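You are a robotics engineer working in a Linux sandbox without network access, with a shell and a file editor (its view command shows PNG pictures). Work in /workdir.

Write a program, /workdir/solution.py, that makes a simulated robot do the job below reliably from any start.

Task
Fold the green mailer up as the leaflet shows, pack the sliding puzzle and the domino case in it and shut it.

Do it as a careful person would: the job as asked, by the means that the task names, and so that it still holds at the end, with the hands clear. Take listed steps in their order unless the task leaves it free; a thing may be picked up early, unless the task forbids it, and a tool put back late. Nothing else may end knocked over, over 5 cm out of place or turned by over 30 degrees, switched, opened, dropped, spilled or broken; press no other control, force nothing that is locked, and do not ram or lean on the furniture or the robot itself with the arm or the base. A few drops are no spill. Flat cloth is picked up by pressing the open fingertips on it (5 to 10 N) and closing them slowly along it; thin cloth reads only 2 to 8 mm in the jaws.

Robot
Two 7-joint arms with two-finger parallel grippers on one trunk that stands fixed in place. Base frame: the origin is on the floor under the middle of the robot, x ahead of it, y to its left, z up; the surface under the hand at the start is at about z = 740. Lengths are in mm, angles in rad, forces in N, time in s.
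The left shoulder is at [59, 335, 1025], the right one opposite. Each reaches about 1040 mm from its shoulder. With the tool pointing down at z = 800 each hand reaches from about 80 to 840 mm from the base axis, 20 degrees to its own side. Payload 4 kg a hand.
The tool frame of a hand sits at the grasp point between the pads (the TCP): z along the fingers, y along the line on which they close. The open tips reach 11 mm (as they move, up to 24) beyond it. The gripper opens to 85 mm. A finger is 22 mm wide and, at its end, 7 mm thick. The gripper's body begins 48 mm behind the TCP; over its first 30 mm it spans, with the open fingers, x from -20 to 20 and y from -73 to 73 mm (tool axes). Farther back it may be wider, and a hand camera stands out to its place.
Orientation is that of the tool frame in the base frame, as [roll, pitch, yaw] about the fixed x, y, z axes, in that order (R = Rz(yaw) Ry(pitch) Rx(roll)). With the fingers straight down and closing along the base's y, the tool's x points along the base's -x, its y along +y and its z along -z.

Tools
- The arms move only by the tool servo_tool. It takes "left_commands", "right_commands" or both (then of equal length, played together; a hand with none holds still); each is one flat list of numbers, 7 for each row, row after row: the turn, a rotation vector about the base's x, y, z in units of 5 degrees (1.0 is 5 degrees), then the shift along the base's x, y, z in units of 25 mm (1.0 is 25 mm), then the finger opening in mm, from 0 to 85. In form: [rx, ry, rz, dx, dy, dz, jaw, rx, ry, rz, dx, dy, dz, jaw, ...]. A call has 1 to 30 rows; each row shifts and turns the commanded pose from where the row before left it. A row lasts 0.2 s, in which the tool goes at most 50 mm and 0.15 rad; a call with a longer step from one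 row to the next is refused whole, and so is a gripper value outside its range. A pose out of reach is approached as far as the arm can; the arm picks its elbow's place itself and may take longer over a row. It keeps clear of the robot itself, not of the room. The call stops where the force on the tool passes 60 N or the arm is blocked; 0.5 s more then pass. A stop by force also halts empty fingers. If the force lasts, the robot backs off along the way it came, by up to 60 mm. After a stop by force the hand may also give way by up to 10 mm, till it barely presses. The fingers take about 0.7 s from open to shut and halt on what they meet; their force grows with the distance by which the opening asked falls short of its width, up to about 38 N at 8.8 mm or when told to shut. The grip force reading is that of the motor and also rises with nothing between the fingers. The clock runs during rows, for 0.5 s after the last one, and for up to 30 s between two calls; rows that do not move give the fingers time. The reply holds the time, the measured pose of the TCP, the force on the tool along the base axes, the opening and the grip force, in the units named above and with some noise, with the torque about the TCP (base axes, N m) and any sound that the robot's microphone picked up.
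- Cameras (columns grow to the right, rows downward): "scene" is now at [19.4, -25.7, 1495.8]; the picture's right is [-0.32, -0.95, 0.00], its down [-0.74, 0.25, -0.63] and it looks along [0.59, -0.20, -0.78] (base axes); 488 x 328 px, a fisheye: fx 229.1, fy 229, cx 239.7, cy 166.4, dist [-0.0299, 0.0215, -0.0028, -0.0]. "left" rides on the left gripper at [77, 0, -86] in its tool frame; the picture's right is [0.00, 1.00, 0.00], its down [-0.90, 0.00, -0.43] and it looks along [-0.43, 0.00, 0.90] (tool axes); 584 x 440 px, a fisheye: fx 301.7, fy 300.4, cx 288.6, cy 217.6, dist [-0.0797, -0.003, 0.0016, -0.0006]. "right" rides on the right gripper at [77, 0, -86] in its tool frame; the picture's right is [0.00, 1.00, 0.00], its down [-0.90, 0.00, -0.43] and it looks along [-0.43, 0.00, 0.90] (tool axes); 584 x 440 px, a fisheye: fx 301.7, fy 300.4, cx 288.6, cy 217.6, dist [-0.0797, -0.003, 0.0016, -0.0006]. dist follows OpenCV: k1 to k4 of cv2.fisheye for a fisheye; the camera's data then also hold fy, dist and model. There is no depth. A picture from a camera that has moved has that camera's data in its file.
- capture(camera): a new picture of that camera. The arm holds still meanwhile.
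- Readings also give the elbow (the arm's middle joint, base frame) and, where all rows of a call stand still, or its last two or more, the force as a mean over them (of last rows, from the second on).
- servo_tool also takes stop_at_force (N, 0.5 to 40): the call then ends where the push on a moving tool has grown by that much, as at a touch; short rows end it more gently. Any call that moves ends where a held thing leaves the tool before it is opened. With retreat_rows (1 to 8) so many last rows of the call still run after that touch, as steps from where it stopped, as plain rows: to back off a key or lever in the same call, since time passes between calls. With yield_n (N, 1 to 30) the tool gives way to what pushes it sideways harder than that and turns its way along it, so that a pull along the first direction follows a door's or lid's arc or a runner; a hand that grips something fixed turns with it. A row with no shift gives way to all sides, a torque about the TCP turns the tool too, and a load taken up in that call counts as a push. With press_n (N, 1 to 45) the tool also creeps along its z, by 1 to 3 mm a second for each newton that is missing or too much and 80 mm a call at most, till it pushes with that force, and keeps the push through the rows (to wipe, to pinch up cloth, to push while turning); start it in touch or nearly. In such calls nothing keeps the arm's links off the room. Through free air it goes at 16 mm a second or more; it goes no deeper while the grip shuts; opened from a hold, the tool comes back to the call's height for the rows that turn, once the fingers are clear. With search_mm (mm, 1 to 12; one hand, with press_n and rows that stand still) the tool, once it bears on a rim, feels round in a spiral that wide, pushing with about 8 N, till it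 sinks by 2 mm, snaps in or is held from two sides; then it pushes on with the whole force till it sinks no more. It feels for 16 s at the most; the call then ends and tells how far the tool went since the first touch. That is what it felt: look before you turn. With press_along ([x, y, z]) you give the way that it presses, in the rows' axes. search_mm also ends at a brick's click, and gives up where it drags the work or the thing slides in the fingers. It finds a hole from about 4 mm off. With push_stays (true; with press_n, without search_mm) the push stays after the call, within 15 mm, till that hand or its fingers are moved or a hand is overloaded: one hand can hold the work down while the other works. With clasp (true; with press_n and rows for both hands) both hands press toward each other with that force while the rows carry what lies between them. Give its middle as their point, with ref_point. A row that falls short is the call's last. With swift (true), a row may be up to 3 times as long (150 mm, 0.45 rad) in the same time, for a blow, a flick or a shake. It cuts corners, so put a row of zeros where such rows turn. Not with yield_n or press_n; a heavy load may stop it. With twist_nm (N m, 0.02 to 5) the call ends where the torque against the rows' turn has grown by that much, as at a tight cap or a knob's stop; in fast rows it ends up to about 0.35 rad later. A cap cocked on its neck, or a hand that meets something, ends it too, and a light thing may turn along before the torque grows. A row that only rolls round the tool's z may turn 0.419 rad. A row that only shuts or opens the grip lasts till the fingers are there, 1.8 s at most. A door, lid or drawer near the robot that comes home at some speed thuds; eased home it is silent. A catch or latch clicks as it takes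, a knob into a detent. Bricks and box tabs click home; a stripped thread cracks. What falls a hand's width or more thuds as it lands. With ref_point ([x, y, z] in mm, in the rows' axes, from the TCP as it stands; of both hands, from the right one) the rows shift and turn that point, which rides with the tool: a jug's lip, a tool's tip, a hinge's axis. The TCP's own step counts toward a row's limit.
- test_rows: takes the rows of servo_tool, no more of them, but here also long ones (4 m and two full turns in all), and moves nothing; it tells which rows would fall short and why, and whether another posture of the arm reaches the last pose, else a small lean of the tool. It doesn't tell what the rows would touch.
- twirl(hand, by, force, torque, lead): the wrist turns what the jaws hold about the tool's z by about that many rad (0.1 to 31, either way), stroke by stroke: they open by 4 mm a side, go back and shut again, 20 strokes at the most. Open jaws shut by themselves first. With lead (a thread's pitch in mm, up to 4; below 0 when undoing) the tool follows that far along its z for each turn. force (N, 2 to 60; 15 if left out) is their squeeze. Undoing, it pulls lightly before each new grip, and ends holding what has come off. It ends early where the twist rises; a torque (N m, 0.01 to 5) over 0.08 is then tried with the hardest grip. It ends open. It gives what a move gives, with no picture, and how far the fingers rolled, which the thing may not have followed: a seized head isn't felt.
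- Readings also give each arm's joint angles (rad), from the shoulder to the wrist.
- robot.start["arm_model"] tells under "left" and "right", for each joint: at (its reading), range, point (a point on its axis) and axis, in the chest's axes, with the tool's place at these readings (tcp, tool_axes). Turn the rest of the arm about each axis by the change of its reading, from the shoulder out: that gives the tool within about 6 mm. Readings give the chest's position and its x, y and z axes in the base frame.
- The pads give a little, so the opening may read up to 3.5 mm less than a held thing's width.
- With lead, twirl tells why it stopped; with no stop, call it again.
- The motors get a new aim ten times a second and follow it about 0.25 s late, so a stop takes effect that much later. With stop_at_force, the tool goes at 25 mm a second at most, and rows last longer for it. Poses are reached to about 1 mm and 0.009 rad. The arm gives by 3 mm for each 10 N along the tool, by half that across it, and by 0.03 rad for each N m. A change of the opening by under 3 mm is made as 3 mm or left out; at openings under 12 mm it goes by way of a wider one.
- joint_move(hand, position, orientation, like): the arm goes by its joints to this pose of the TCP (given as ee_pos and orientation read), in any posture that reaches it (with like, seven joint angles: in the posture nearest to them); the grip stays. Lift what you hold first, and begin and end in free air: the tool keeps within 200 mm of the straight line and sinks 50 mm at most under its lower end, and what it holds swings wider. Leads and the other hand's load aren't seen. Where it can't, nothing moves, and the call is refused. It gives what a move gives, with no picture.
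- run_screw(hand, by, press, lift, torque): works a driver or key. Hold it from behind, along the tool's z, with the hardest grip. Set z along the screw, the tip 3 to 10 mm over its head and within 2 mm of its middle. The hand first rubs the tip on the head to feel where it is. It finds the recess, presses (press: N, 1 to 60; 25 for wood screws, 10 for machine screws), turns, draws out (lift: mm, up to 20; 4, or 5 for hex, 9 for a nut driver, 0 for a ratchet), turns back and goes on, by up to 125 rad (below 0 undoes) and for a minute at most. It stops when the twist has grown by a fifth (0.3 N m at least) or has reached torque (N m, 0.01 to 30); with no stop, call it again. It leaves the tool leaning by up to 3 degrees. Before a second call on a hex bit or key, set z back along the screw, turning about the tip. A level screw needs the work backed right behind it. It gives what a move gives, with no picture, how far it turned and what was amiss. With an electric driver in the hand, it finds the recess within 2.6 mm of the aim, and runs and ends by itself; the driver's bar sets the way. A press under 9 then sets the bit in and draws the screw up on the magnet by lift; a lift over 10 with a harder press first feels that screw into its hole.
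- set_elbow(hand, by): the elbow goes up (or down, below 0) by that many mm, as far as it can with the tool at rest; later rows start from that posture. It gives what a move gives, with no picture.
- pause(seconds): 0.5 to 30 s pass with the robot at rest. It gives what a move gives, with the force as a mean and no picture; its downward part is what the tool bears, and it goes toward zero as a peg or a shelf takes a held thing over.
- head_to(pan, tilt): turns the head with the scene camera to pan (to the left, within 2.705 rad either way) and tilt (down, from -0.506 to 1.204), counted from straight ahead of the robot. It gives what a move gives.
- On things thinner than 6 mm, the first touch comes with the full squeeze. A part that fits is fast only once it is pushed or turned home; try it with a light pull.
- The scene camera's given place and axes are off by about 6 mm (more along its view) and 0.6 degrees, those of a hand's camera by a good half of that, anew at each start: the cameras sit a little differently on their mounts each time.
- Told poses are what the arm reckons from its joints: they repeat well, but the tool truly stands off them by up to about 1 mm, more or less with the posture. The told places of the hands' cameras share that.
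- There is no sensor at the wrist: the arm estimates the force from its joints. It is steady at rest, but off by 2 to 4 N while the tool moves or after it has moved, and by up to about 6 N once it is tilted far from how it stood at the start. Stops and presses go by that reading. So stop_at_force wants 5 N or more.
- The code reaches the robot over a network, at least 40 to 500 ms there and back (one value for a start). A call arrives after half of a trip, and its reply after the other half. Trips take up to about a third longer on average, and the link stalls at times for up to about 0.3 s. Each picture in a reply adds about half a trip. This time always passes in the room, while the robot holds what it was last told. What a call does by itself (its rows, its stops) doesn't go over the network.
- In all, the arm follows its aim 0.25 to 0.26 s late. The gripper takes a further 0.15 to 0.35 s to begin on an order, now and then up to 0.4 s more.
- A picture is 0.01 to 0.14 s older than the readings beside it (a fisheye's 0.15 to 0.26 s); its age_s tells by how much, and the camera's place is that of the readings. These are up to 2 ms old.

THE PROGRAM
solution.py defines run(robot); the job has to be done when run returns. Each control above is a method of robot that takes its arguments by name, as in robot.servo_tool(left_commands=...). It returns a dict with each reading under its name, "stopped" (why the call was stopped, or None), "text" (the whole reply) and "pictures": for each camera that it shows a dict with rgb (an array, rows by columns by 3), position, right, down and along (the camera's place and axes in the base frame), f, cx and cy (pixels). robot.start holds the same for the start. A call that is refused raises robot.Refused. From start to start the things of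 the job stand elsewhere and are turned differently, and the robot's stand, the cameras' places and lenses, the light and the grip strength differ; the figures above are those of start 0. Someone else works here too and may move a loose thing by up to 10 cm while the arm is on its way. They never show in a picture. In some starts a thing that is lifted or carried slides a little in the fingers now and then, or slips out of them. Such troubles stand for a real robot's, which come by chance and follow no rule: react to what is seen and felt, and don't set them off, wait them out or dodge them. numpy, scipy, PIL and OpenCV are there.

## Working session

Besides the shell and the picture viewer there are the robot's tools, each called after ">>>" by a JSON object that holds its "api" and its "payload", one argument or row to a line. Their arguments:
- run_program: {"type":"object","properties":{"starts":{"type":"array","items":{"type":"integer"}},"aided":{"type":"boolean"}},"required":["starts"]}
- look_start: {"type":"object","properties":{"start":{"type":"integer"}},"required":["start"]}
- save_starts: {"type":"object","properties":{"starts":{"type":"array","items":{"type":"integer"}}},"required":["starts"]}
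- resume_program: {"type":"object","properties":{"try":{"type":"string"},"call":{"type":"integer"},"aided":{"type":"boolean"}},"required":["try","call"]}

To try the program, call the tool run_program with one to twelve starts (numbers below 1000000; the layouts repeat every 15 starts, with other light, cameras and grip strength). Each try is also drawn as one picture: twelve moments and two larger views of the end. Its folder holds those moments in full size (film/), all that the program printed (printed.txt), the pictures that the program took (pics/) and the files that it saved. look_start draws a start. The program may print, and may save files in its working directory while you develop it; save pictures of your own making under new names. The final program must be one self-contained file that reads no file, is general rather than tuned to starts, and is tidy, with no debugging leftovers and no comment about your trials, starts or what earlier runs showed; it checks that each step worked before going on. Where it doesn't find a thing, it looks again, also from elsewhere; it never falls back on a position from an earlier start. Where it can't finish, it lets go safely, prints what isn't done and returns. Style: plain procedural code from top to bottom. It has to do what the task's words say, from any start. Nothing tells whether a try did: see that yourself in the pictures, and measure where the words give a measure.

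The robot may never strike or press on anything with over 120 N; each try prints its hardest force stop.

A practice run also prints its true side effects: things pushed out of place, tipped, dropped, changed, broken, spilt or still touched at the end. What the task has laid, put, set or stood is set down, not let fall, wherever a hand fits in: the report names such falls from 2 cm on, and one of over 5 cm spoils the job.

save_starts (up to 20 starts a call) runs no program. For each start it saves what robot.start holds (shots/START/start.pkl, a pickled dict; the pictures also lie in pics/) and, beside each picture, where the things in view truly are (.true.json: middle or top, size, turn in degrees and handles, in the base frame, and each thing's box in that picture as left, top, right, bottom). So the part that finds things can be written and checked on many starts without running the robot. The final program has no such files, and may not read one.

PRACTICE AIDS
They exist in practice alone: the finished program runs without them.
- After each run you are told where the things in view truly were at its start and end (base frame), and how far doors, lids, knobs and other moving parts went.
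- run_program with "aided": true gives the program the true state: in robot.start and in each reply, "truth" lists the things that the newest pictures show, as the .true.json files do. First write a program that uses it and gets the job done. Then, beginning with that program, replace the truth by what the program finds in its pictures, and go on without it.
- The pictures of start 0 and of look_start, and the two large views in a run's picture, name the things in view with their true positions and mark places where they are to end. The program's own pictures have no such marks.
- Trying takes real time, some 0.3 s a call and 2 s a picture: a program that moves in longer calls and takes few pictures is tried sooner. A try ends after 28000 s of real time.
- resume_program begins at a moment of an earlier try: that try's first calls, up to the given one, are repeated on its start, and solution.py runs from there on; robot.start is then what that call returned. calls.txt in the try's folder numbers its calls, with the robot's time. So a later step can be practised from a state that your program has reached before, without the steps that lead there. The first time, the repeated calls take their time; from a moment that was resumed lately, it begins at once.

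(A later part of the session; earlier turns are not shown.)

View /workdir/v/b.png

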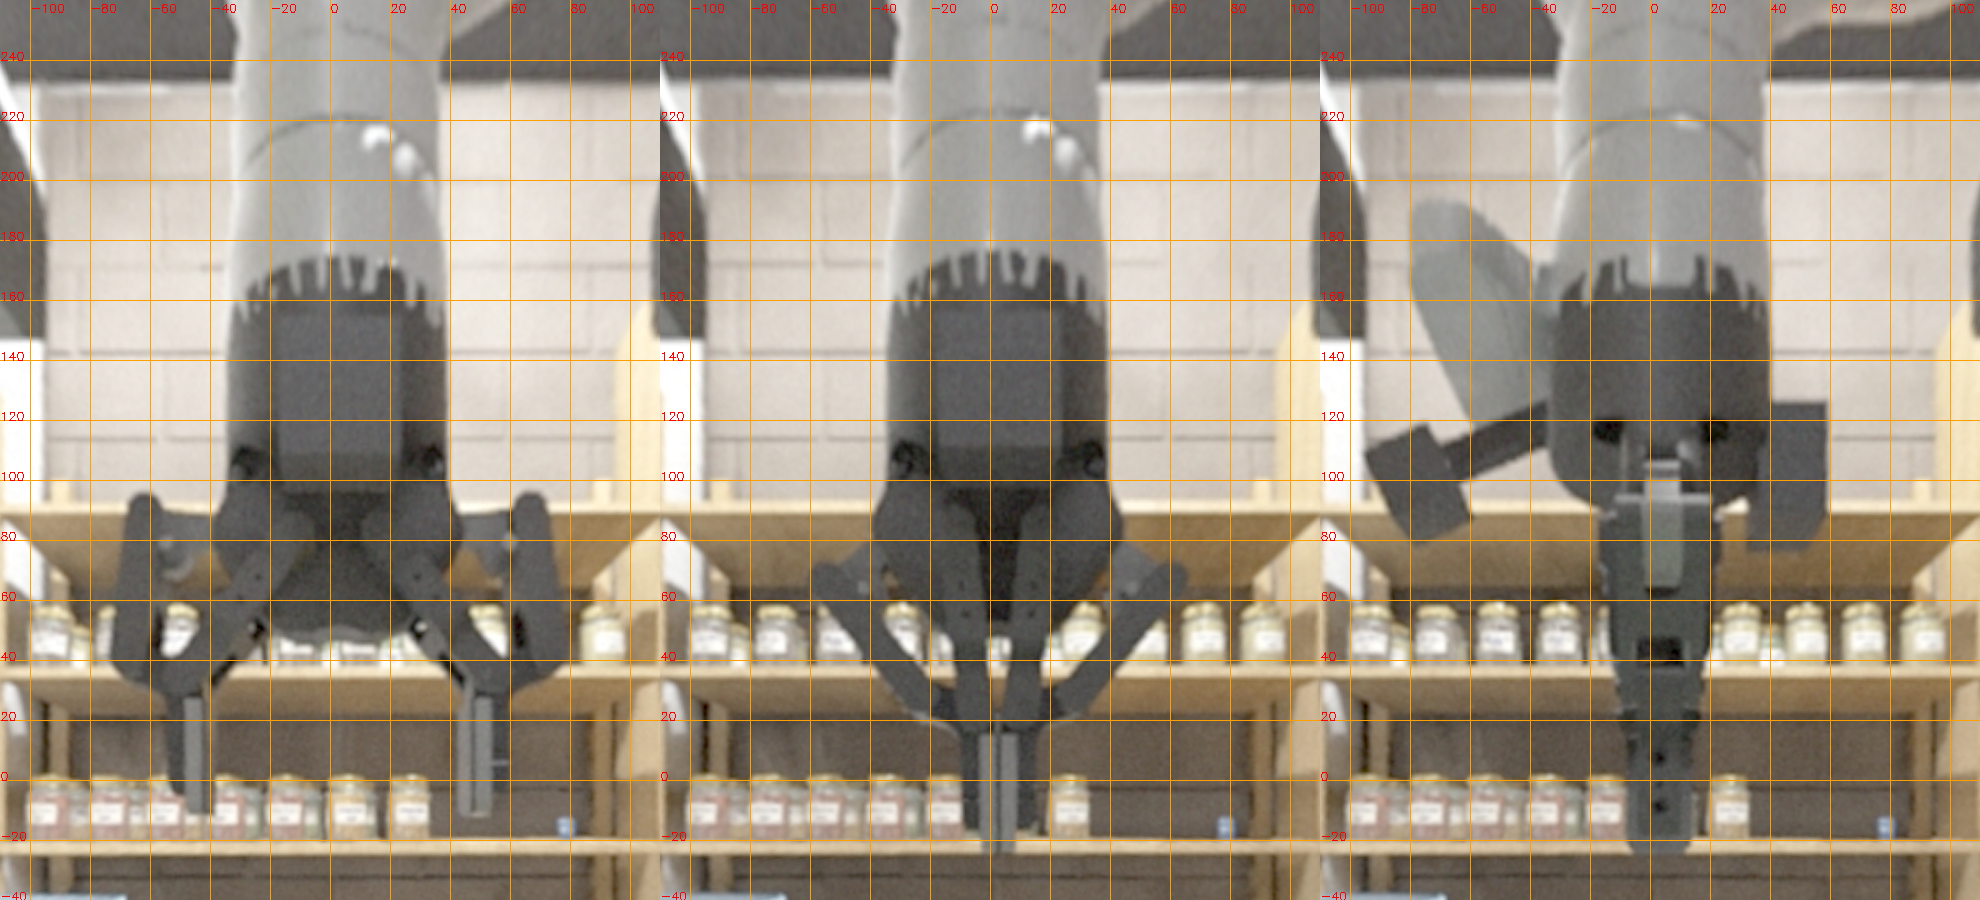

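```bash
cd /workdir
cat > lib1.py <<'E'
import numpy as np, cv2
from scipy.spatial.transform import Rotation as Rot
np.set_printoptions(precision=1, suppress=True, linewidth=200)
DOWN=np.diag([-1.0,1.0,-1.0]); HANDS=('left','right')
def Rx(a): return Rot.from_euler('x',a,degrees=True).as_matrix()
def Ry(a): return Rot.from_euler('y',a,degrees=True).as_matrix()
def Rz(a): return Rot.from_euler('z',a,degrees=True).as_matrix()
def sin(a): return np.sin(np.radians(a))
def cos(a): return np.cos(np.radians(a))
class S: pass
def init(robot):
    S.robot=robot; S.r=robot.start; S.log=open('log.txt','w'); S.T={}
    S.jaw={h:min(85,max(0,S.r.get(h+'_opening',85))) for h in HANDS}
    S.cmd={h:pose(h) for h in HANDS}
    note(S.r)
def note(r):
    for t in r.get('truth',[]): S.T[t['name'].replace('green mailer ','')]=t
def frame():
    m=S.T['green mailer']; S.O=np.array(m['centre'][:2]+[740.]); S.Q=Rz(m['yaw'])
def pose(h):
    return np.array(S.r[h+'_ee_pos'],float), Rot.from_euler('xyz',S.r[h+'_orientation']).as_matrix()
def ext(w): return np.sqrt(57.5**2-(37-(85.4-w)/2)**2)-33.2
def tip(h):
    p,R=pose(h); return S.Q.T@(p+R[:,2]*ext(S.r[h+'_opening'])-S.O)
def show(tag='',hs=HANDS):
    r=S.r
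    print(tag,r['t'],*[f"| {h[0]} {tip(h)} F {S.Q.T@np.array(r[h+'_ft_force'])} op {r[h+'_opening']}" for h in hs])
def call(name,**kw):
    r=getattr(S.robot,name)(**kw); S.log.write(f'== {name} {str(kw)[:200]}\n{r["text"]}\n'); S.log.flush()
    if 'left_ee_pos' in r: S.r=r
    if name=='capture': note(r)
    for l in r['text'].split('\n'):
        if any(k in l for k in ('reach','sound','short','clear','blocked','heard')): print('   !',l[:230])
    return r
def ang(tag='',cam='scene',keys=None):
    r=call('capture',camera=cam)
    short=lambda n:''.join(w[0] for w in n.split()[2:]) if n.split()[-1] not in('lid',) else 'lid'
    m=S.T['green mailer']
    print(tag,' '.join(f"{short(t['name'])}={t['now']:.0f}" for t in r['truth'] if 'now' in t and abs(t['now'])>0.5),'| box',S.Q.T@(np.array(m['centre'])-S.O),m['yaw'],m['tilt'])
def ori(cam,laz=0,lean=0):
    """camera toward azimuth cam (box frame), body leaning toward azimuth laz"""
    return Rz(laz)@Ry(lean)@Rz(-laz)@Rz(cam-180)@DOWN
def W(p,R,jaw=0):
    R=S.Q@R; return (S.O+S.Q@np.array(p,float)-R[:,2]*ext(jaw),R,jaw)
def go(left=None,right=None,step=45,**kw):
    ways={h:(w if isinstance(w,list) else [w]) for h,w in (('left',left),('right',right)) if w is not None}
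    N=max(len(w) for w in ways.values()); rows={h:[] for h in ways}; cur={h:S.cmd[h] for h in ways}; ends={h:[] for h in ways}
    for i in range(N):
        seg={}; n=1
        for h,w in ways.items():
            p,R,j=w[min(i,len(w)-1)]; d=p-cur[h][0]; a=Rot.from_matrix(R@cur[h][1].T).as_rotvec(); seg[h]=(d,a,j,cur[h]); cur[h]=(p,R)
            n=max(n,int(np.ceil(max(np.linalg.norm(d)/step,np.linalg.norm(a)/0.14)-1e-6)))
        for h,(d,a,j,c) in seg.items():
            for k in range(n):
                rows[h].append([float(x) for x in list(np.degrees(a)/5/n)+list(d/25/n)+[j]])
                ends[h].append((c[0]+d*(k+1)/n,Rot.from_rotvec(a*(k+1)/n).as_matrix()@c[1]))
    M=len(next(iter(rows.values())))
    for i in range(0,M,30):
        r=call('servo_tool',**{h+'_commands':sum(rows[h][i:i+30],[]) for h in rows},**kw)
        for h in rows: S.cmd[h]=ends[h][min(i+30,M)-1]; S.jaw[h]=rows[h][min(i+30,M)-1][6]
        if r['stopped'] or 'as far as the arm can' in r['text']:
            if r['stopped']: print('   !',r['stopped'][:100])
            for h in rows: S.cmd[h]=pose(h)
            return False
    return True
def turn_to(h,psi):
    p,R=S.cmd[h]
    return [(p,Rz(psi*k/4)@DOWN,0) for k in range(1,5)]
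E
cat lib1.py > solution.py; cat >> solution.py <<'E'
def run(robot):
    init(robot); frame()
    go(left=turn_to('left',270),right=turn_to('right',-270))
    L=ori(180,180,25); R=ori(0,0,10)
    go(left=[W([-40,35,120],L),W([-40,35,20],L)],right=[W([100,-135,150],R),W([50,-135,20],R)]); show('near')
    go(left=W([-40,35,-1],L),step=8); show('hold')
    go(right=W([50,-130,2.5],R),step=8); show('down')
    for v in (-125,-124,-123,-122,-121):
        go(right=W([50,v,2.5],R)); show(f'v{v}')
    def at(a,r=60.0):
        if a<=90: return W([50,-54.6-r*cos(a)-6.5-1.5*sin(a),max(2.5,1.5+r*sin(a)-5)],R)
        return W([50,-54.6-52*cos(a)-6.5-1.5*sin(a),1.5+52*sin(a)+2],R)
    go(right=[at(a) for a in range(0,31,3)]); show('30'); ang('30')
    for A in (60,90,120,150):
        go(right=[at(a) for a in range(35,A+1,5)]); show(A); ang(f'held {A}')
        go(right=[at(a) for a in range(A,9,-5)]+[W([50,-135,10],R)]); ang('  free')
        go(right=at(5))
    call('pause',seconds=20); ang('later')
E
```

```text
(no output)
```

>>> {"api": "run_program", "payload": {
  "starts": [4],
  "aided": true
}}

```text
start 4: the program ran to its end; ended at 87 s after 34 calls; force stops 0; side effects: order box is still touched; order box front is still touched; picture: runs/006_start4/film.png
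truly, at the start (base frame, mm): green mailer middle [556.0, 120.0, 741.0], turned -83.0 degrees; sliding puzzle middle [480.0, -189.0, 754.0], turned -114.0 degrees; green mailer inside top [560.0, 120.0, 743.0], turned -83.0 degrees; domino case middle [573.0, -239.0, 754.0], turned -121.0 degrees; order board middle [529.0, -215.0, 742.0], turned -118.0 degrees; green mailer left outer wall middle [542.0, 239.0, 741.0], turned to -0.0 degrees (shut 90.0, open 0.0); green mailer left front ear middle [459.0, 218.0, 741.0], turned to -0.0 degrees (shut 90.0, open 0.0); green mailer front wall middle [471.0, 109.0, 741.0], turned to 0.0 degrees (shut 90.0, open 0.0); green mailer left wall top middle [537.0, 274.0, 741.0], turned to 0.0 degrees (shut 90.0, open 0.0); green mailer left back ear middle [627.0, 238.0, 741.0], turned to 0.0 degrees (shut 90.0, open 0.0); green mailer left inner wall middle [533.0, 308.0, 741.0], turned to 0.0 degrees (shut 90.0, open 0.0); green mailer back wall middle [642.0, 131.0, 741.0], turned to -0.0 degrees (shut 90.0, open 0.0); green mailer right inner wall middle [580.0, -68.0, 741.0], turned to 0.0 degrees (shut 90.0, open 0.0); green mailer right wall top middle [575.0, -34.0, 741.0], turned to 0.0 degrees (shut 90.0, open 0.0); green mailer right front ear middle [486.0, 1.0, 741.0], turned to -0.0 degrees (shut 90.0, open 0.0); green mailer right outer wall middle [571.0, 1.0, 741.0], turned to -0.0 degrees (shut 90.0, open 0.0)
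truly, at the end (base frame, mm): green mailer middle [558.0, 119.0, 741.0], turned -82.0 degrees; sliding puzzle middle [480.0, -189.0, 754.0], turned -114.0 degrees; green mailer inside top [562.0, 120.0, 743.0], turned -82.0 degrees; domino case middle [573.0, -239.0, 754.0], turned -121.0 degrees; green mailer front wall middle [474.0, 108.0, 742.0], turned to 0.3 degrees (shut 90.0, open 0.0); green mailer right front ear middle [489.0, 0.0, 742.0], turned to 0.0 degrees (shut 90.0, open 0.0); green mailer back wall middle [644.0, 131.0, 741.0], turned to 0.0 degrees (shut 90.0, open 0.0); green mailer left back ear middle [628.0, 239.0, 742.0], turned to 0.0 degrees (shut 90.0, open 0.0); green mailer left outer wall middle [542.0, 238.0, 742.0], turned to 0.0 degrees (shut 90.0, open 0.0); green mailer left wall top middle [538.0, 273.0, 742.0], turned to -0.0 degrees (shut 90.0, open 0.0); green mailer left front ear middle [460.0, 216.0, 742.0], turned to 0.0 degrees (shut 90.0, open 0.0); green mailer right outer wall middle [575.0, 1.0, 742.0], turned to -0.0 degrees (shut 90.0, open 0.0); green mailer left inner wall middle [533.0, 307.0, 742.0], turned to -0.0 degrees (shut 90.0, open 0.0); green mailer lid middle [727.0, 142.0, 741.0], turned to -0.0 degrees (shut 90.0, open 0.0); green mailer left lid wing middle [714.0, 242.0, 742.0], turned to 0.0 degrees (shut 90.0, open 0.0); green mailer right wall top middle [579.0, -34.0, 742.0], turned to 0.0 degrees (shut 90.0, open 0.0)
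truly, parts that move: green mailer left outer wall turns from 90 (shut) to 0 (open) degrees: -0 at the start, -0 to -0 on the way, 0 at the end; green mailer left front ear turns from 90 (shut) to 0 (open) degrees: -0 at the start, -0 to -0 on the way, 0 at the end; green mailer front wall turns from 90 (shut) to 0 (open) degrees: 0 at the start, 0 to 1.2 on the way, 0.3 at the end; green mailer left wall top turns from 90 (shut) to 0 (open) degrees: 0 at the start, 0 to 0 on the way, -0 at the end; green mailer left back ear turns from 90 (shut) to 0 (open) degrees: 0 at the start, 0 to 0 on the way, 0 at the end; green mailer left inner wall turns from 90 (shut) to 0 (open) degrees: 0 at the start, 0 to 0 on the way, -0 at the end; green mailer back wall turns from 90 (shut) to 0 (open) degrees: -0 at the start, -0 to -0 on the way, 0 at the end; green mailer right inner wall turns from 90 (shut) to 0 (open) degrees: 0 at the start, 0 to 0 on the way, -0 at the end
near 11.4 | l [-39.6  35.1  19.6] F [-0.3  2.6  1. ] op 0.0 | r [  49.6 -135.3   19.4] F [ 2.7  0.1 -1.2] op 0.0
hold 12.8 | l [-39.7  35.5   7.2] F [-2.2 -1.7 16.3] op 0.0 | r [  49.9 -135.6   19.9] F [ 3.1 -0.1 -0.7] op 0.0
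down 14.2 | l [-39.7  35.6   7.1] F [-2.  -1.7 16.2] op 0.0 | r [  49.9 -130.     2.1] F [ 3.7  1.5 -1.1] op 0.0
v-125 15.2 | l [-39.7  35.6   7.1] F [-2.1 -1.9 16.5] op 0.0 | r [  50.2 -124.6    2.2] F [ 3.3 -1.6 -1.2] op 0.0
v-124 16.2 | l [-39.7  35.6   7.1] F [-2.  -1.8 16.3] op 0.0 | r [  49.9 -124.     2.5] F [ 3.1 -1.4 -1.7] op 0.0
v-123 17.2 | l [-39.7  35.6   7.1] F [-2.  -1.7 16.2] op 0.0 | r [  49.8 -123.4    2.6] F [ 3.1 -1.5 -1.9] op 0.0
v-122 18.2 | l [-39.7  35.9   7.1] F [-1.9 -1.4 16.2] op 0.0 | r [  50.2 -122.4    2.7] F [ 4.  -3.2 -2. ] op 0.0
v-121 19.2 | l [-39.8  36.3   7. ] F [-0.7  0.1 16. ] op 0.0 | r [  50.1 -121.5    3.1] F [ 4.5 -4.4 -1.6] op 0.0
30 22.2 | l [-39.8  36.4   7. ] F [-0.5  0.4 15.9] op 0.0 | r [  49.8 -113.3   26.8] F [ 4.4  0.2 -1.7] op 0.0
30 fw=1 | box [0.2 2.  1. ] -82.0 0
60 24.6 | l [-39.8  36.4   7. ] F [-0.6  0.3 15.9] op 0.0 | r [ 50.4 -92.2  48.1] F [ 2.4  0.1 -0.6] op 0.0
held 60 fw=1 | box [0.2 2.  1. ] -82.0 0
  free fw=1 | box [0.2 2.  1. ] -82.0 0
90 33.0 | l [-39.8  36.4   7. ] F [-0.6  0.4 16.1] op 0.0 | r [ 50.1 -62.5  56.5] F [ 1.7  0.5 -1.8] op 0.0
held 90 fw=1 | box [0.2 2.  1. ] -82.0 0
  free fw=1 | box [0.2 2.  1. ] -82.0 0
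120 43.8 | l [-39.6  36.6   7. ] F [-0.4  0.6 16. ] op 0.0 | r [ 50.2 -36.5  48.4] F [ 2.5 -0.9  0.3] op 0.0
held 120  | box [0.2 2.  1. ] -82.0 0
  free  | box [1.2 1.9 1. ] -82.0 0
150 56.9 | l [-39.6  36.6   7. ] F [-0.3  0.7 15.8] op 0.0 | r [ 49.9 -16.4  29.8] F [ 3.1 -0.6 -0.6] op 0.0
held 150  | box [1.2 1.9 1. ] -82.0 0
  free  | box [1.2 1.9 1. ] -82.0 0
later  | box [1.2 1.9 1. ] -82.0 0
```

```bash
cd /workdir && cat lib1.py > solution.py; cat >> solution.py <<'E'
def run(robot):
    init(robot); frame()
    go(left=turn_to('left',270),right=turn_to('right',-270))
    L=ori(180,180,25); R=ori(0,0,0)
    go(left=[W([-40,35,120],L),W([-40,35,20],L)],right=[W([100,-135,150],R),W([50,-135,20],R)])
    go(left=W([-40,35,-7],L),step=8); show('hold')
    go(right=W([50,-130,0.3],R),step=8); show('down')
    for v in (-125,-123,-121,-119):
        go(right=W([50,v,0.3],R)); show(f'v{v}')
    ang('pre','right')
    for z in (1,2,3,4,6,8,12,16):
        go(right=W([50,-119+z*z/120,z],R)); show(f'z{z}'); ang('  ','right')
E
```

```text
(no output)
```

>>> {"api": "run_program", "payload": {
  "starts": [4],
  "aided": true
}}

```text
start 4: the program ran to its end; ended at 31 s after 26 calls; force stops 0; side effects: order box is still touched; picture: runs/007_start4/film.png
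truly, at the start (base frame, mm): green mailer middle [556.0, 120.0, 741.0], turned -83.0 degrees; sliding puzzle middle [480.0, -189.0, 754.0], turned -114.0 degrees; green mailer inside top [560.0, 120.0, 743.0], turned -83.0 degrees; domino case middle [573.0, -239.0, 754.0], turned -121.0 degrees; order board middle [529.0, -215.0, 742.0], turned -118.0 degrees; green mailer left outer wall middle [542.0, 239.0, 741.0], turned to -0.0 degrees (shut 90.0, open 0.0); green mailer left front ear middle [459.0, 218.0, 741.0], turned to -0.0 degrees (shut 90.0, open 0.0); green mailer front wall middle [471.0, 109.0, 741.0], turned to 0.0 degrees (shut 90.0, open 0.0); green mailer left wall top middle [537.0, 274.0, 741.0], turned to 0.0 degrees (shut 90.0, open 0.0); green mailer left back ear middle [627.0, 238.0, 741.0], turned to 0.0 degrees (shut 90.0, open 0.0); green mailer left inner wall middle [533.0, 308.0, 741.0], turned to 0.0 degrees (shut 90.0, open 0.0); green mailer back wall middle [642.0, 131.0, 741.0], turned to -0.0 degrees (shut 90.0, open 0.0); green mailer right inner wall middle [580.0, -68.0, 741.0], turned to 0.0 degrees (shut 90.0, open 0.0); green mailer right wall top middle [575.0, -34.0, 741.0], turned to 0.0 degrees (shut 90.0, open 0.0); green mailer right front ear middle [486.0, 1.0, 741.0], turned to -0.0 degrees (shut 90.0, open 0.0); green mailer right outer wall middle [571.0, 1.0, 741.0], turned to -0.0 degrees (shut 90.0, open 0.0)
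truly, at the end (base frame, mm): green mailer middle [557.0, 120.0, 741.0], turned -83.0 degrees; sliding puzzle middle [480.0, -189.0, 754.0], turned -114.0 degrees; green mailer inside top [561.0, 120.0, 743.0], turned -83.0 degrees; domino case middle [573.0, -239.0, 754.0], turned -121.0 degrees; green mailer front wall middle [472.0, 109.0, 742.0], turned to -0.0 degrees (shut 90.0, open 0.0); green mailer back wall middle [642.0, 130.0, 741.0], turned to 0.0 degrees (shut 90.0, open 0.0); green mailer right front ear middle [486.0, 1.0, 742.0], turned to 0.0 degrees (shut 90.0, open 0.0); green mailer left back ear middle [627.0, 238.0, 741.0], turned to 0.0 degrees (shut 90.0, open 0.0); green mailer left outer wall middle [542.0, 239.0, 741.0], turned to 0.0 degrees (shut 90.0, open 0.0); green mailer left wall top middle [538.0, 273.0, 742.0], turned to -0.0 degrees (shut 90.0, open 0.0); green mailer left front ear middle [459.0, 218.0, 742.0], turned to 0.0 degrees (shut 90.0, open 0.0); green mailer right outer wall middle [571.0, 1.0, 742.0], turned to 0.0 degrees (shut 90.0, open 0.0); green mailer left inner wall middle [534.0, 307.0, 742.0], turned to -0.0 degrees (shut 90.0, open 0.0); green mailer left lid wing middle [714.0, 240.0, 741.0], turned to 0.0 degrees (shut 90.0, open 0.0); green mailer lid middle [726.0, 141.0, 742.0], turned to -0.0 degrees (shut 90.0, open 0.0); green mailer right wall top middle [576.0, -34.0, 742.0], turned to -0.0 degrees (shut 90.0, open 0.0)
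truly, parts that move: green mailer left outer wall turns from 90 (shut) to 0 (open) degrees: -0 at the start, -0 to -0 on the way, 0 at the end; green mailer left front ear turns from 90 (shut) to 0 (open) degrees: -0 at the start, -0 to -0 on the way, 0 at the end; green mailer front wall turns from 90 (shut) to 0 (open) degrees: 0 at the start, 0 to 0 on the way, -0 at the end; green mailer left wall top turns from 90 (shut) to 0 (open) degrees: 0 at the start, 0 to 0 on the way, -0 at the end; green mailer left back ear turns from 90 (shut) to 0 (open) degrees: 0 at the start, 0 to 0 on the way, 0 at the end; green mailer left inner wall turns from 90 (shut) to 0 (open) degrees: 0 at the start, 0 to 0 on the way, -0 at the end; green mailer back wall turns from 90 (shut) to 0 (open) degrees: -0 at the start, -0 to -0 on the way, 0 at the end; green mailer right inner wall turns from 90 (shut) to 0 (open) degrees: 0 at the start, 0 to 0 on the way, 0 at the end
hold 13.2 | l [-40.5  35.4   7. ] F [-3.2 -5.7 26.2] op 0.0 | r [  50.2 -135.1   20.3] F [ 3.1 -1.3  0. ] op 0.0
down 14.6 | l [-40.5  35.4   7. ] F [-3.2 -5.7 26. ] op 0.0 | r [  50.3 -129.5    0.8] F [ 2.6  0.5 -0.7] op 0.0
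v-125 15.6 | l [-40.4  35.3   7. ] F [-3.2 -5.7 26.1] op 0.0 | r [  49.7 -125.     0.5] F [ 2.6  0.2 -1.2] op 0.0
v-123 16.6 | l [-40.4  35.4   7. ] F [-3.1 -5.6 25.9] op 0.0 | r [  50.1 -123.3    1. ] F [ 2.3 -0.8 -1.6] op 0.0
v-121 17.6 | l [-40.3  35.4   7. ] F [-3.  -5.3 25.6] op 0.0 | r [  49.8 -121.9    2.4] F [ 1.6 -2.6  1.1] op 0.0
v-119 18.6 | l [-40.3  35.4   7. ] F [-3.  -5.4 25.7] op 0.0 | r [  49.4 -119.2    2.6] F [ 2.5 -2.3  2.2] op 0.0
pre  | box [0.1 1.  1. ] -83.0 0
z1 20.2 | l [-40.3  35.5   7. ] F [-3.  -5.4 25.8] op 0.0 | r [  49.7 -119.     2.7] F [ 1.7 -1.1  0.7] op 0.0
    | box [0.1 1.  1. ] -83.0 0
z2 21.6 | l [-40.3  35.5   7. ] F [-3.  -5.3 25.7] op 0.0 | r [  50.  -119.1    2.3] F [ 1.6 -0.1  1.1] op 0.0
    | box [0.1 1.  1. ] -83.0 0
z3 23.1 | l [-40.4  35.6   7. ] F [-3.2 -4.4 25.6] op 0.0 | r [  50.3 -119.1    2.5] F [ 2.3 -0.9 -1. ] op 0.0
    | box [0.1 1.  1. ] -83.0 0
z4 24.6 | l [-40.3  35.6   7. ] F [-3.2 -4.4 25.7] op 0.0 | r [  49.8 -118.5    4.7] F [ 2.  -0.4 -1.1] op 0.0
    | box [0.1 1.  1. ] -83.0 0
z6 26.1 | l [-40.2  35.7   7. ] F [-3.2 -4.4 25.8] op 0.0 | r [  50.1 -119.3    5.9] F [ 2.1  0.  -1.7] op 0.0
    | box [0.1 1.  1. ] -83.0 0
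z8 27.5 | l [-40.2  35.7   7. ] F [-3.2 -4.3 25.6] op 0.0 | r [  50.6 -117.9    8.7] F [ 2.6  0.4 -2. ] op 0.0
    | box [0.1 1.  1. ] -83.0 0
z12 29.0 | l [-40.2  35.7   7. ] F [-3.1 -4.2 25.6] op 0.0 | r [  50.3 -118.1   11.9] F [ 1.   0.4 -1.4] op 0.0
    | box [0.1 1.  1. ] -83.0 0
z16 30.4 | l [-40.2  35.7   7. ] F [-3.1 -4.2 25.5] op 0.0 | r [  49.9 -117.1   16.3] F [ 1.1  1.  -2.4] op 0.0
    | box [0.1 1.  1. ] -83.0 0
```

```bash
cd /workdir && cat lib1.py > solution.py; cat >> solution.py <<'E'
def P(p,R,jaw,side):
    """pose with the inner tip edge of the finger on 'side' (box-frame direction) at p"""
    y=R[:,1]*np.sign(R[:,1]@np.array(side))
    return W(np.array(p)-y*jaw/2,R,jaw)
def run(robot):
    init(robot); frame()
    go(left=turn_to('left',270),right=turn_to('right',-270))
    L=ori(180,180,25)
    go(left=[W([-50,35,120],L),W([-50,35,20],L)])
    go(left=W([-50,35,-7],L),step=8); show('hold')
    for lean in (5,):
        R=ori(0,270,lean); f=lambda v,z:P([55,v,z],R,85,[0,-1,0])
        go(right=[f(-125,60),f(-125,10)]); go(right=f(-125,-0.5),step=4); show('down',['right'])
        for v in (-119,-117,-115,-113):
            go(right=f(v,-0.5)); show(f'v{v}',['right'])
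        for z in (2,4,8,16):
            go(right=f(-113+z*z/120,z)); show(f'z{z}',['right']); ang('  ','right')
        go(right=f(-135,20))
    R=ori(270,0,0); f=lambda v,z:W([55,v-11,z],R)
    go(right=[W([120,-135,100],ori(0)),W([120,-135,100],ori(45)),W([120,-135,100],ori(90))])
    R=ori(90)
    go(right=[f(-125,60),f(-125,10)]); go(right=f(-125,-1),step=4); show('down',['right'])
    for v in (-119,-117,-115,-113):
        go(right=f(v,-1)); show(f'v{v}',['right'])
    for z in (2,4,8,16):
        go(right=f(-113+z*z/120,z)); show(f'z{z}',['right']); ang('  ','right')
E
```

```text
(no output)
```

>>> {"api": "run_program", "payload": {
  "starts": [4],
  "aided": true
}}

```text
start 4: the program ran to its end; ended at 48 s after 34 calls; force stops 0; side effects: order box is still touched; picture: runs/008_start4/film.png
truly, at the start (base frame, mm): green mailer middle [556.0, 120.0, 741.0], turned -83.0 degrees; sliding puzzle middle [480.0, -189.0, 754.0], turned -114.0 degrees; green mailer inside top [560.0, 120.0, 743.0], turned -83.0 degrees; domino case middle [573.0, -239.0, 754.0], turned -121.0 degrees; order board middle [529.0, -215.0, 742.0], turned -118.0 degrees; green mailer left outer wall middle [542.0, 239.0, 741.0], turned to -0.0 degrees (shut 90.0, open 0.0); green mailer left front ear middle [459.0, 218.0, 741.0], turned to -0.0 degrees (shut 90.0, open 0.0); green mailer front wall middle [471.0, 109.0, 741.0], turned to 0.0 degrees (shut 90.0, open 0.0); green mailer left wall top middle [537.0, 274.0, 741.0], turned to 0.0 degrees (shut 90.0, open 0.0); green mailer left back ear middle [627.0, 238.0, 741.0], turned to 0.0 degrees (shut 90.0, open 0.0); green mailer left inner wall middle [533.0, 308.0, 741.0],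 turned to 0.0 degrees (shut 90.0, open 0.0); green mailer back wall middle [642.0, 131.0, 741.0], turned to -0.0 degrees (shut 90.0, open 0.0); green mailer right inner wall middle [580.0, -68.0, 741.0], turned to 0.0 degrees (shut 90.0, open 0.0); green mailer right wall top middle [575.0, -34.0, 741.0], turned to 0.0 degrees (shut 90.0, open 0.0); green mailer right front ear middle [486.0, 1.0, 741.0], turned to -0.0 degrees (shut 90.0, open 0.0); green mailer right outer wall middle [571.0, 1.0, 741.0], turned to -0.0 degrees (shut 90.0, open 0.0)
truly, at the end (base frame, mm): green mailer middle [560.0, 119.0, 741.0], turned -82.0 degrees; sliding puzzle middle [480.0, -189.0, 754.0], turned -114.0 degrees; green mailer inside top [564.0, 120.0, 743.0], turned -82.0 degrees; domino case middle [573.0, -239.0, 754.0], turned -121.0 degrees; green mailer left outer wall middle [542.0, 238.0, 741.0], turned to 0.0 degrees (shut 90.0, open 0.0); green mailer left back ear middle [628.0, 239.0, 742.0], turned to 0.0 degrees (shut 90.0, open 0.0); green mailer front wall middle [475.0, 107.0, 742.0], turned to 0.6 degrees (shut 90.0, open 0.0); green mailer right front ear middle [492.0, -1.0, 742.0], turned to 0.0 degrees (shut 90.0, open 0.0); green mailer back wall middle [645.0, 132.0, 741.0], turned to 0.0 degrees (shut 90.0, open 0.0); green mailer left wall top middle [537.0, 272.0, 742.0], turned to -0.0 degrees (shut 90.0, open 0.0); green mailer left front ear middle [460.0, 215.0, 742.0], turned to 0.0 degrees (shut 90.0, open 0.0); green mailer left inner wall middle [533.0, 306.0, 742.0], turned to -0.0 degrees (shut 90.0, open 0.0); green mailer left lid wing middle [714.0, 243.0, 742.0], turned to 0.0 degrees (shut 90.0, open 0.0); green mailer right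 outer wall middle [577.0, 0.0, 742.0], turned to 0.0 degrees (shut 90.0, open 0.0); green mailer lid middle [728.0, 144.0, 742.0], turned to -0.0 degrees (shut 90.0, open 0.0); green mailer right wall top middle [582.0, -34.0, 742.0], turned to -0.0 degrees (shut 90.0, open 0.0)
truly, parts that move: green mailer left outer wall turns from 90 (shut) to 0 (open) degrees: -0 at the start, -0 to -0 on the way, 0 at the end; green mailer left front ear turns from 90 (shut) to 0 (open) degrees: -0 at the start, -0 to -0 on the way, 0 at the end; green mailer front wall turns from 90 (shut) to 0 (open) degrees: 0 at the start, 0 to 2.7 on the way, 0.6 at the end; green mailer left wall top turns from 90 (shut) to 0 (open) degrees: 0 at the start, 0 to 0 on the way, -0 at the end; green mailer left back ear turns from 90 (shut) to 0 (open) degrees: 0 at the start, 0 to 0 on the way, 0 at the end; green mailer left inner wall turns from 90 (shut) to 0 (open) degrees: 0 at the start, 0 to 0 on the way, -0 at the end; green mailer back wall turns from 90 (shut) to 0 (open) degrees: -0 at the start, -0 to -0 on the way, 0 at the end; green mailer right inner wall turns from 90 (shut) to 0 (open) degrees: 0 at the start, 0 to 0 on the way, 0 at the end
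hold 12.6 | l [-50.   35.3   6.7] F [-2.3 -5.4 24.1] op 0.0 | r [300.3 -84.9 244.4] F [ 2.8 -1.  -1.2] op 0.0
down 17.4 | r [ 55.4 -82.6   4. ] F [ 1.7 -2.5  0.5] op 85.3
v-119 18.3 | r [ 56.4 -76.4   3.7] F [ 1.6 -1.6  1.7] op 85.3
v-117 19.4 | r [ 55.7 -75.9   3.6] F [ 1.9 -2.8  2.1] op 85.3
v-115 20.3 | r [ 55.4 -74.2   3.6] F [ 0.9 -4.5  2.1] op 85.3
v-113 21.3 | r [ 56.  -73.1   3.5] F [ 1.5 -6.1  3.1] op 85.3
z2 22.3 | r [ 56.5 -72.4   3.5] F [ 1.5 -4.   0.4] op 85.3
    | box [0.2 2.  1. ] -82.0 0
z4 23.9 | r [ 56.6 -71.9   5.6] F [ 2.  -3.1 -0.9] op 85.3
   fw=2 | box [0.2 2.  1. ] -82.0 0
z8 26.1 | r [ 55.3 -71.1  10.6] F [ 3.  -0.4 -0.1] op 85.3
   fw=1 | box [1.4 2.9 1. ] -82.0 0
z16 27.6 | r [ 55.7 -68.5  19.5] F [ 2.9  0.7 -0.7] op 85.3
   fw=1 | box [1.4 2.9 1. ] -82.0 0
down 36.6 | r [  55.  -135.6   -0.4] F [4.4 1.9 2. ] op 0.0
v-119 37.6 | r [  55.5 -131.3   -0.4] F [ 2.9 -1.6  3. ] op 0.0
v-117 38.6 | r [  55.2 -128.2   -0.3] F [ 2.4 -1.4  2.6] op 0.0
v-115 39.6 | r [  55.4 -126.9   -0.3] F [ 2.1 -2.3  4. ] op 0.0
v-113 40.6 | r [  55.5 -124.7   -0.4] F [ 1.5 -1.3  2.4] op 0.0
z2 42.4 | r [  55.8 -124.6    1.6] F [ 2.1 -2.6 -1.9] op 0.0
   fw=2 | box [1.4 2.9 1. ] -82.0 0
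z4 43.8 | r [  55.5 -124.5    3.7] F [ 2.4 -2.7 -1.8] op 0.0
   fw=3 | box [1.4 2.9 1. ] -82.0 0
z8 45.3 | r [  55.  -121.6    9.6] F [ 1.8 -0.2  0.2] op 0.0
   fw=1 | box [1.5 3.8 1. ] -82.0 0
z16 47.5 | r [  55.5 -122.    15.7] F [ 3.6  0.1 -0.8] op 0.0
   fw=1 | box [1.5 3.8 1. ] -82.0 0
```

```bash
cd /workdir && cat lib1.py > solution.py; cat >> solution.py <<'E'
def run(robot):
    init(robot); frame()
    go(left=turn_to('left',180))
    L=ori(90,90,10)
    go(left=[W([0,40,120],L,70),W([0,40,20],L,70)])
    go(left=W([0,40,-10],L,70),step=8); show('hold')
    R=ori(270,0,0); f=lambda v,z:W([20,v-11,z],R)
    go(right=[f(-125,100),f(-125,10)]); go(right=f(-125,-1),step=4); show('down',['right'])
    for v in (-117,-114,-111,-108):
        go(right=f(v,-1)); show(f'v{v}')
    for z in (2,4,6,8,12,16,22,30):
        go(right=f(-108+z*z/120,z)); show(f'z{z}',['right']); ang('  ','right')
E
```

```text
(no output)
```

>>> {"api": "run_program", "payload": {
  "starts": [4],
  "aided": true
}}

```text
start 4: the program ran to its end; ended at 31 s after 25 calls; force stops 0; side effects: order box is still touched; order box front is still touched; picture: runs/009_start4/film.png
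truly, at the start (base frame, mm): green mailer middle [556.0, 120.0, 741.0], turned -83.0 degrees; sliding puzzle middle [480.0, -189.0, 754.0], turned -114.0 degrees; green mailer inside top [560.0, 120.0, 743.0], turned -83.0 degrees; domino case middle [573.0, -239.0, 754.0], turned -121.0 degrees; order board middle [529.0, -215.0, 742.0], turned -118.0 degrees; green mailer left outer wall middle [542.0, 239.0, 741.0], turned to -0.0 degrees (shut 90.0, open 0.0); green mailer left front ear middle [459.0, 218.0, 741.0], turned to -0.0 degrees (shut 90.0, open 0.0); green mailer front wall middle [471.0, 109.0, 741.0], turned to 0.0 degrees (shut 90.0, open 0.0); green mailer left wall top middle [537.0, 274.0, 741.0], turned to 0.0 degrees (shut 90.0, open 0.0); green mailer left back ear middle [627.0, 238.0, 741.0], turned to 0.0 degrees (shut 90.0, open 0.0); green mailer left inner wall middle [533.0, 308.0, 741.0], turned to 0.0 degrees (shut 90.0, open 0.0); green mailer back wall middle [642.0, 131.0, 741.0], turned to -0.0 degrees (shut 90.0, open 0.0); green mailer right inner wall middle [580.0, -68.0, 741.0], turned to 0.0 degrees (shut 90.0, open 0.0); green mailer right wall top middle [575.0, -34.0, 741.0], turned to 0.0 degrees (shut 90.0, open 0.0); green mailer right front ear middle [486.0, 1.0, 741.0], turned to -0.0 degrees (shut 90.0, open 0.0); green mailer right outer wall middle [571.0, 1.0, 741.0], turned to -0.0 degrees (shut 90.0, open 0.0)
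truly, at the end (base frame, mm): green mailer middle [563.0, 120.0, 748.0], turned -83.0 degrees; sliding puzzle middle [480.0, -189.0, 754.0], turned -114.0 degrees; green mailer inside top [567.0, 120.0, 749.0], turned -83.0 degrees; domino case middle [573.0, -239.0, 754.0], turned -121.0 degrees; green mailer back wall middle [648.0, 131.0, 741.0], turned to 6.8 degrees (shut 90.0, open 0.0); green mailer front wall middle [480.0, 109.0, 762.0], turned to 6.7 degrees (shut 90.0, open 0.0); green mailer right front ear middle [494.0, 1.0, 761.0], turned to 0.0 degrees (shut 90.0, open 0.0); green mailer left back ear middle [633.0, 238.0, 742.0], turned to 0.1 degrees (shut 90.0, open 0.0); green mailer right back ear middle [661.0, 22.0, 741.0], turned to 0.0 degrees (shut 90.0, open 0.0); green mailer left outer wall middle [548.0, 239.0, 749.0], turned to 1.3 degrees (shut 90.0, open 0.0); green mailer right outer wall middle [579.0, 1.0, 749.0], turned to 1.3 degrees (shut 90.0, open 0.0); green mailer lid middle [732.0, 141.0, 742.0], turned to 0.0 degrees (shut 90.0, open 0.0); green mailer left front ear middle [467.0, 217.0, 761.0], turned to 0.0 degrees (shut 90.0, open 0.0); green mailer left wall top middle [544.0, 273.0, 749.0], turned to 0.0 degrees (shut 90.0, open 0.0); green mailer right wall top middle [583.0, -34.0, 749.0], turned to -0.0 degrees (shut 90.0, open 0.0); green mailer left lid wing middle [720.0, 241.0, 742.0], turned to 0.0 degrees (shut 90.0, open 0.0)
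truly, parts that move: green mailer left outer wall turns from 90 (shut) to 0 (open) degrees: -0 at the start, -0 to 1.3 on the way, 1.3 at the end; green mailer left front ear turns from 90 (shut) to 0 (open) degrees: -0 at the start, -0 to -0 on the way, 0 at the end; green mailer front wall turns from 90 (shut) to 0 (open) degrees: 0 at the start, 0 to 6.7 on the way, 6.7 at the end; green mailer left wall top turns from 90 (shut) to 0 (open) degrees: 0 at the start, 0 to 0 on the way, 0 at the end; green mailer left back ear turns from 90 (shut) to 0 (open) degrees: 0 at the start, 0 to 0.1 on the way, 0.1 at the end; green mailer left inner wall turns from 90 (shut) to 0 (open) degrees: 0 at the start, 0 to 0 on the way, 0 at the end; green mailer back wall turns from 90 (shut) to 0 (open) degrees: -0 at the start, -0 to 6.8 on the way, 6.8 at the end; green mailer right inner wall turns from 90 (shut) to 0 (open) degrees: 0 at the start, 0 to 0 on the way, 0 at the end
hold 9.8 | l [ 0.7 40.3  4.1] F [-2.1 -6.8 25.1] op 72.1 | r [300.6 -84.6 257.8] F [-0.4 -0.1  2.3] op 85.3
down 14.8 | r [  20.3 -135.1   -0. ] F [2.5 0.7 1.2] op 0.0
v-117 15.8 | l [ 0.8 40.7  4. ] F [-1.9 -6.5 24.5] op 71.7 | r [  20.3 -128.3   -0.2] F [ 2.4 -1.   1.3] op 0.0
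v-114 16.8 | l [ 1.4 41.8  4.2] F [-1.1 -4.9 23.4] op 71.7 | r [  21.  -126.8   -0.1] F [ 3.2 -5.2  2.7] op 0.0
v-111 17.8 | l [ 1.5 43.   4. ] F [-0.7 -2.8 21.6] op 71.7 | r [  20.4 -125.5   -0.1] F [ 4.  -7.1  4. ] op 0.0
v-108 18.8 | l [ 1.2 44.5  3.7] F [-0.1 -1.2 20.8] op 71.7 | r [  20.6 -124.    -0.1] F [ 3.7 -7.9  3.9] op 0.0
z2 19.9 | r [  21.  -123.7    0.2] F [ 2.1 -5.6 -1. ] op 0.0
    | box [0.6 5.  2. ] -83.0 0
z4 21.3 | r [  21.  -123.3    1.4] F [ 2.6 -5.5 -1. ] op 0.0
   fw=1 | box [0.6 5.  2. ] -83.0 0
z6 22.8 | r [  21.  -123.2    3.5] F [ 2.6 -6.6 -1.5] op 0.0
   bw=1 fw=2 | box [0.7 6.  2. ] -83.0 1
z8 24.2 | r [  21.  -123.2    5.6] F [ 3.1 -6.3 -2.1] op 0.0
   bw=1 fw=2 | box [0.7 6.  3. ] -83.0 1
z12 25.7 | r [  21.1 -122.9    8.7] F [ 2.7 -7.4 -1.3] op 0.0
   bw=2 fw=3 | box [0.7 6.  3. ] -83.0 2
z16 27.1 | r [  21.  -122.4   12.6] F [ 2.9 -7.1 -1.2] op 0.0
   bw=3 fw=3 row=1 low=1 | box [0.7 6.  5. ] -83.0 3
z22 28.6 | r [  20.9 -121.4   19. ] F [ 4.1 -7.8  0.2] op 0.0
   bw=5 fw=5 row=1 low=1 | box [0.7 6.  6. ] -83.0 5
z30 30.1 | r [  21.2 -119.3   27.5] F [  4.5 -11.6  -0.8] op 0.0
   bw=7 fw=7 low=1 row=1 | box [0.9 6.9 8. ] -83.0 7
```

```bash
cd /workdir && cat lib1.py > solution.py; cat >> solution.py <<'E'
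def run(robot):
    init(robot); frame()
    go(left=turn_to('left',180))
    L=ori(90,90,10)
    go(left=[W([0,10,120],L,70),W([0,10,20],L,70)])
    go(left=W([0,10,-12],L,70),step=8); show('hold')
    R=ori(270,270,0); f=lambda v,z:W([20,v-11,z],R)
    go(right=[f(-125,100),f(-125,10)]); go(right=f(-125,-1),step=4); show('down',['right'])
    go(right=f(-109,-1),step=4); show('push')
    for z in (6,12,22,30):
        go(right=f(-109+z*z/130,z)); show(f'z{z}',['right']); ang('  ','right')
    c=-51
    def at(a):
        if a<=90:
            R=ori(270,270,min(25,max(0,a-30))); v=c-62.5*cos(a)-1.3*sin(a); z=1.3+62.5*sin(a)-6
        else:
            R=ori(270,270,25); v=c-55*cos(a)-1.3*sin(a); z=1.3+55*sin(a)-1.3*cos(a)
        return W(np.array([20,v,z])-R[:,0]*-11,R)
    for A in (45,60,90,120,145):
        go(right=[at(a) for a in range(35,A+1,5)]); show(A,['right']); ang(f'held {A}','right')
        go(right=[at(a) for a in range(A,29,-5)]);  show(A,['right']); ang('  free','right')
    call('pause',seconds=20); ang('later','right')
E
```

```text
(no output)
```

>>> {"api": "run_program", "payload": {
  "starts": [4],
  "aided": true
}}

```text
start 4: the program ran to its end; ended at 84 s after 36 calls; force stops 0; side effects: order box is still touched; picture: runs/010_start4/film.png
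truly, at the start (base frame, mm): green mailer middle [556.0, 120.0, 741.0], turned -83.0 degrees; sliding puzzle middle [480.0, -189.0, 754.0], turned -114.0 degrees; green mailer inside top [560.0, 120.0, 743.0], turned -83.0 degrees; domino case middle [573.0, -239.0, 754.0], turned -121.0 degrees; order board middle [529.0, -215.0, 742.0], turned -118.0 degrees; green mailer left outer wall middle [542.0, 239.0, 741.0], turned to -0.0 degrees (shut 90.0, open 0.0); green mailer left front ear middle [459.0, 218.0, 741.0], turned to -0.0 degrees (shut 90.0, open 0.0); green mailer front wall middle [471.0, 109.0, 741.0], turned to 0.0 degrees (shut 90.0, open 0.0); green mailer left wall top middle [537.0, 274.0, 741.0], turned to 0.0 degrees (shut 90.0, open 0.0); green mailer left back ear middle [627.0, 238.0, 741.0], turned to 0.0 degrees (shut 90.0, open 0.0); green mailer left inner wall middle [533.0, 308.0, 741.0], turned to 0.0 degrees (shut 90.0, open 0.0); green mailer back wall middle [642.0, 131.0, 741.0], turned to -0.0 degrees (shut 90.0, open 0.0); green mailer right inner wall middle [580.0, -68.0, 741.0], turned to 0.0 degrees (shut 90.0, open 0.0); green mailer right wall top middle [575.0, -34.0, 741.0], turned to 0.0 degrees (shut 90.0, open 0.0); green mailer right front ear middle [486.0, 1.0, 741.0], turned to -0.0 degrees (shut 90.0, open 0.0); green mailer right outer wall middle [571.0, 1.0, 741.0], turned to -0.0 degrees (shut 90.0, open 0.0)
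truly, at the end (base frame, mm): green mailer middle [562.0, 119.0, 741.0], turned -82.0 degrees; sliding puzzle middle [480.0, -189.0, 754.0], turned -114.0 degrees; green mailer inside top [566.0, 120.0, 743.0], turned -82.0 degrees; domino case middle [573.0, -239.0, 754.0], turned -121.0 degrees; green mailer front wall middle [477.0, 108.0, 742.0], turned to 0.4 degrees (shut 90.0, open 0.0); green mailer back wall middle [647.0, 131.0, 742.0], turned to 0.0 degrees (shut 90.0, open 0.0); green mailer right front ear middle [492.0, 0.0, 742.0], turned to 0.0 degrees (shut 90.0, open 0.0); green mailer left outer wall middle [546.0, 238.0, 742.0], turned to 0.1 degrees (shut 90.0, open 0.0); green mailer right outer wall middle [577.0, 1.0, 742.0], turned to 0.0 degrees (shut 90.0, open 0.0); green mailer left back ear middle [631.0, 239.0, 742.0], turned to 0.0 degrees (shut 90.0, open 0.0); green mailer right back ear middle [660.0, 23.0, 742.0], turned to 0.0 degrees (shut 90.0, open 0.0); green mailer left front ear middle [463.0, 216.0, 742.0], turned to 0.0 degrees (shut 90.0, open 0.0); green mailer left wall top middle [541.0, 273.0, 742.0], turned to 0.0 degrees (shut 90.0, open 0.0); green mailer right wall top middle [582.0, -34.0, 742.0], turned to -0.0 degrees (shut 90.0, open 0.0); green mailer lid middle [731.0, 142.0, 742.0], turned to -0.0 degrees (shut 90.0, open 0.0); green mailer left lid wing middle [718.0, 241.0, 742.0], turned to 0.0 degrees (shut 90.0, open 0.0)
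truly, parts that move: green mailer left outer wall turns from 90 (shut) to 0 (open) degrees: -0 at the start, -0 to 0.1 on the way, 0.1 at the end; green mailer left front ear turns from 90 (shut) to 0 (open) degrees: -0 at the start, -0 to -0 on the way, 0 at the end; green mailer front wall turns from 90 (shut) to 0 (open) degrees: 0 at the start, 0 to 2.7 on the way, 0.4 at the end; green mailer left wall top turns from 90 (shut) to 0 (open) degrees: 0 at the start, 0 to 0 on the way, 0 at the end; green mailer left back ear turns from 90 (shut) to 0 (open) degrees: 0 at the start, 0 to 0 on the way, 0 at the end; green mailer left inner wall turns from 90 (shut) to 0 (open) degrees: 0 at the start, 0 to 0 on the way, 0 at the end; green mailer back wall turns from 90 (shut) to 0 (open) degrees: -0 at the start, -0 to -0 on the way, 0 at the end; green mailer right inner wall turns from 90 (shut) to 0 (open) degrees: 0 at the start, 0 to 0 on the way, -0 at the end
hold 9.8 | l [ 0.5 10.6  4.1] F [-2.6 -7.1 29.3] op 72.1 | r [300.6 -84.7 257.8] F [-0.2 -0.2  1.7] op 85.3
down 14.7 | r [  20.3 -135.6   -0.4] F [3.6 0.5 3. ] op 0.0
push 17.1 | l [ 0.9 14.   3.8] F [-2.3 -3.2 26.1] op 72.4 | r [  19.5 -124.6   -0.3] F [ 3.7 -7.9  6. ] op 0.0
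z6 18.1 | r [  20.3 -123.1    3.5] F [ 2.8 -6.4 -0.5] op 0.0
   fw=3 | box [0.6 5.  1. ] -82.0 0
z12 20.5 | r [  20.8 -118.5   12.1] F [ 2.2  0.9 -2.1] op 0.0
    | box [0.6 5.  1. ] -82.0 0
z22 21.9 | r [  20.3 -116.7   21.9] F [ 4.3  0.8 -2.6] op 0.0
    | box [0.6 5.  1. ] -82.0 0
z30 23.4 | r [  20.7 -113.1   30.4] F [ 1.1 -0.8 -1.6] op 0.0
    | box [0.6 5.  1. ] -82.0 0
45 25.3 | r [  20.  -106.7   36.1] F [ 3.9 -0.3  0. ] op 0.0
held 45  | box [0.6 5.  1. ] -82.0 0
45 27.5 | r [  20.4 -116.5   26.7] F [ 2.8  1.6 -0.7] op 0.0
  free  | box [0.6 5.  1. ] -82.0 0
60 30.1 | r [ 20.5 -93.   44.3] F [ 4.8 -1.9 -1.3] op 0.0
held 60  | box [0.6 5.  1. ] -82.0 0
60 32.9 | r [  20.  -116.5   26.8] F [ 1.3  0.4 -1.3] op 0.0
  free  | box [0.6 5.  1. ] -82.0 0
90 36.6 | r [ 20.  -61.5  52.4] F [4.7 0.8 0.6] op 0.0
held 90  | box [0.7 6.  1. ] -82.0 0
90 40.6 | r [  20.4 -116.9   26.7] F [ 1.2 -0.8 -0.9] op 0.0
  free  | box [0.7 6.  1. ] -82.0 0
120 45.5 | r [ 20.9 -33.9  44.4] F [4.6 0.1 1.2] op 0.0
held 120  | box [0.7 6.  1. ] -82.0 0
120 50.7 | r [  20.3 -116.6   26.2] F [ 3.2 -0.3 -1.7] op 0.0
  free  | box [0.7 6.  1. ] -82.0 0
145 56.5 | r [ 21.1 -15.9  28.3] F [4.8 0.  0.6] op 0.0
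held 145  | box [0.7 6.  1. ] -82.0 0
145 62.6 | r [  20.1 -116.5   26.8] F [ 1.4  1.4 -1.4] op 0.0
  free  | box [0.7 6.  1. ] -82.0 0
later  | box [1.7 5.8 1. ] -82.0 0
```

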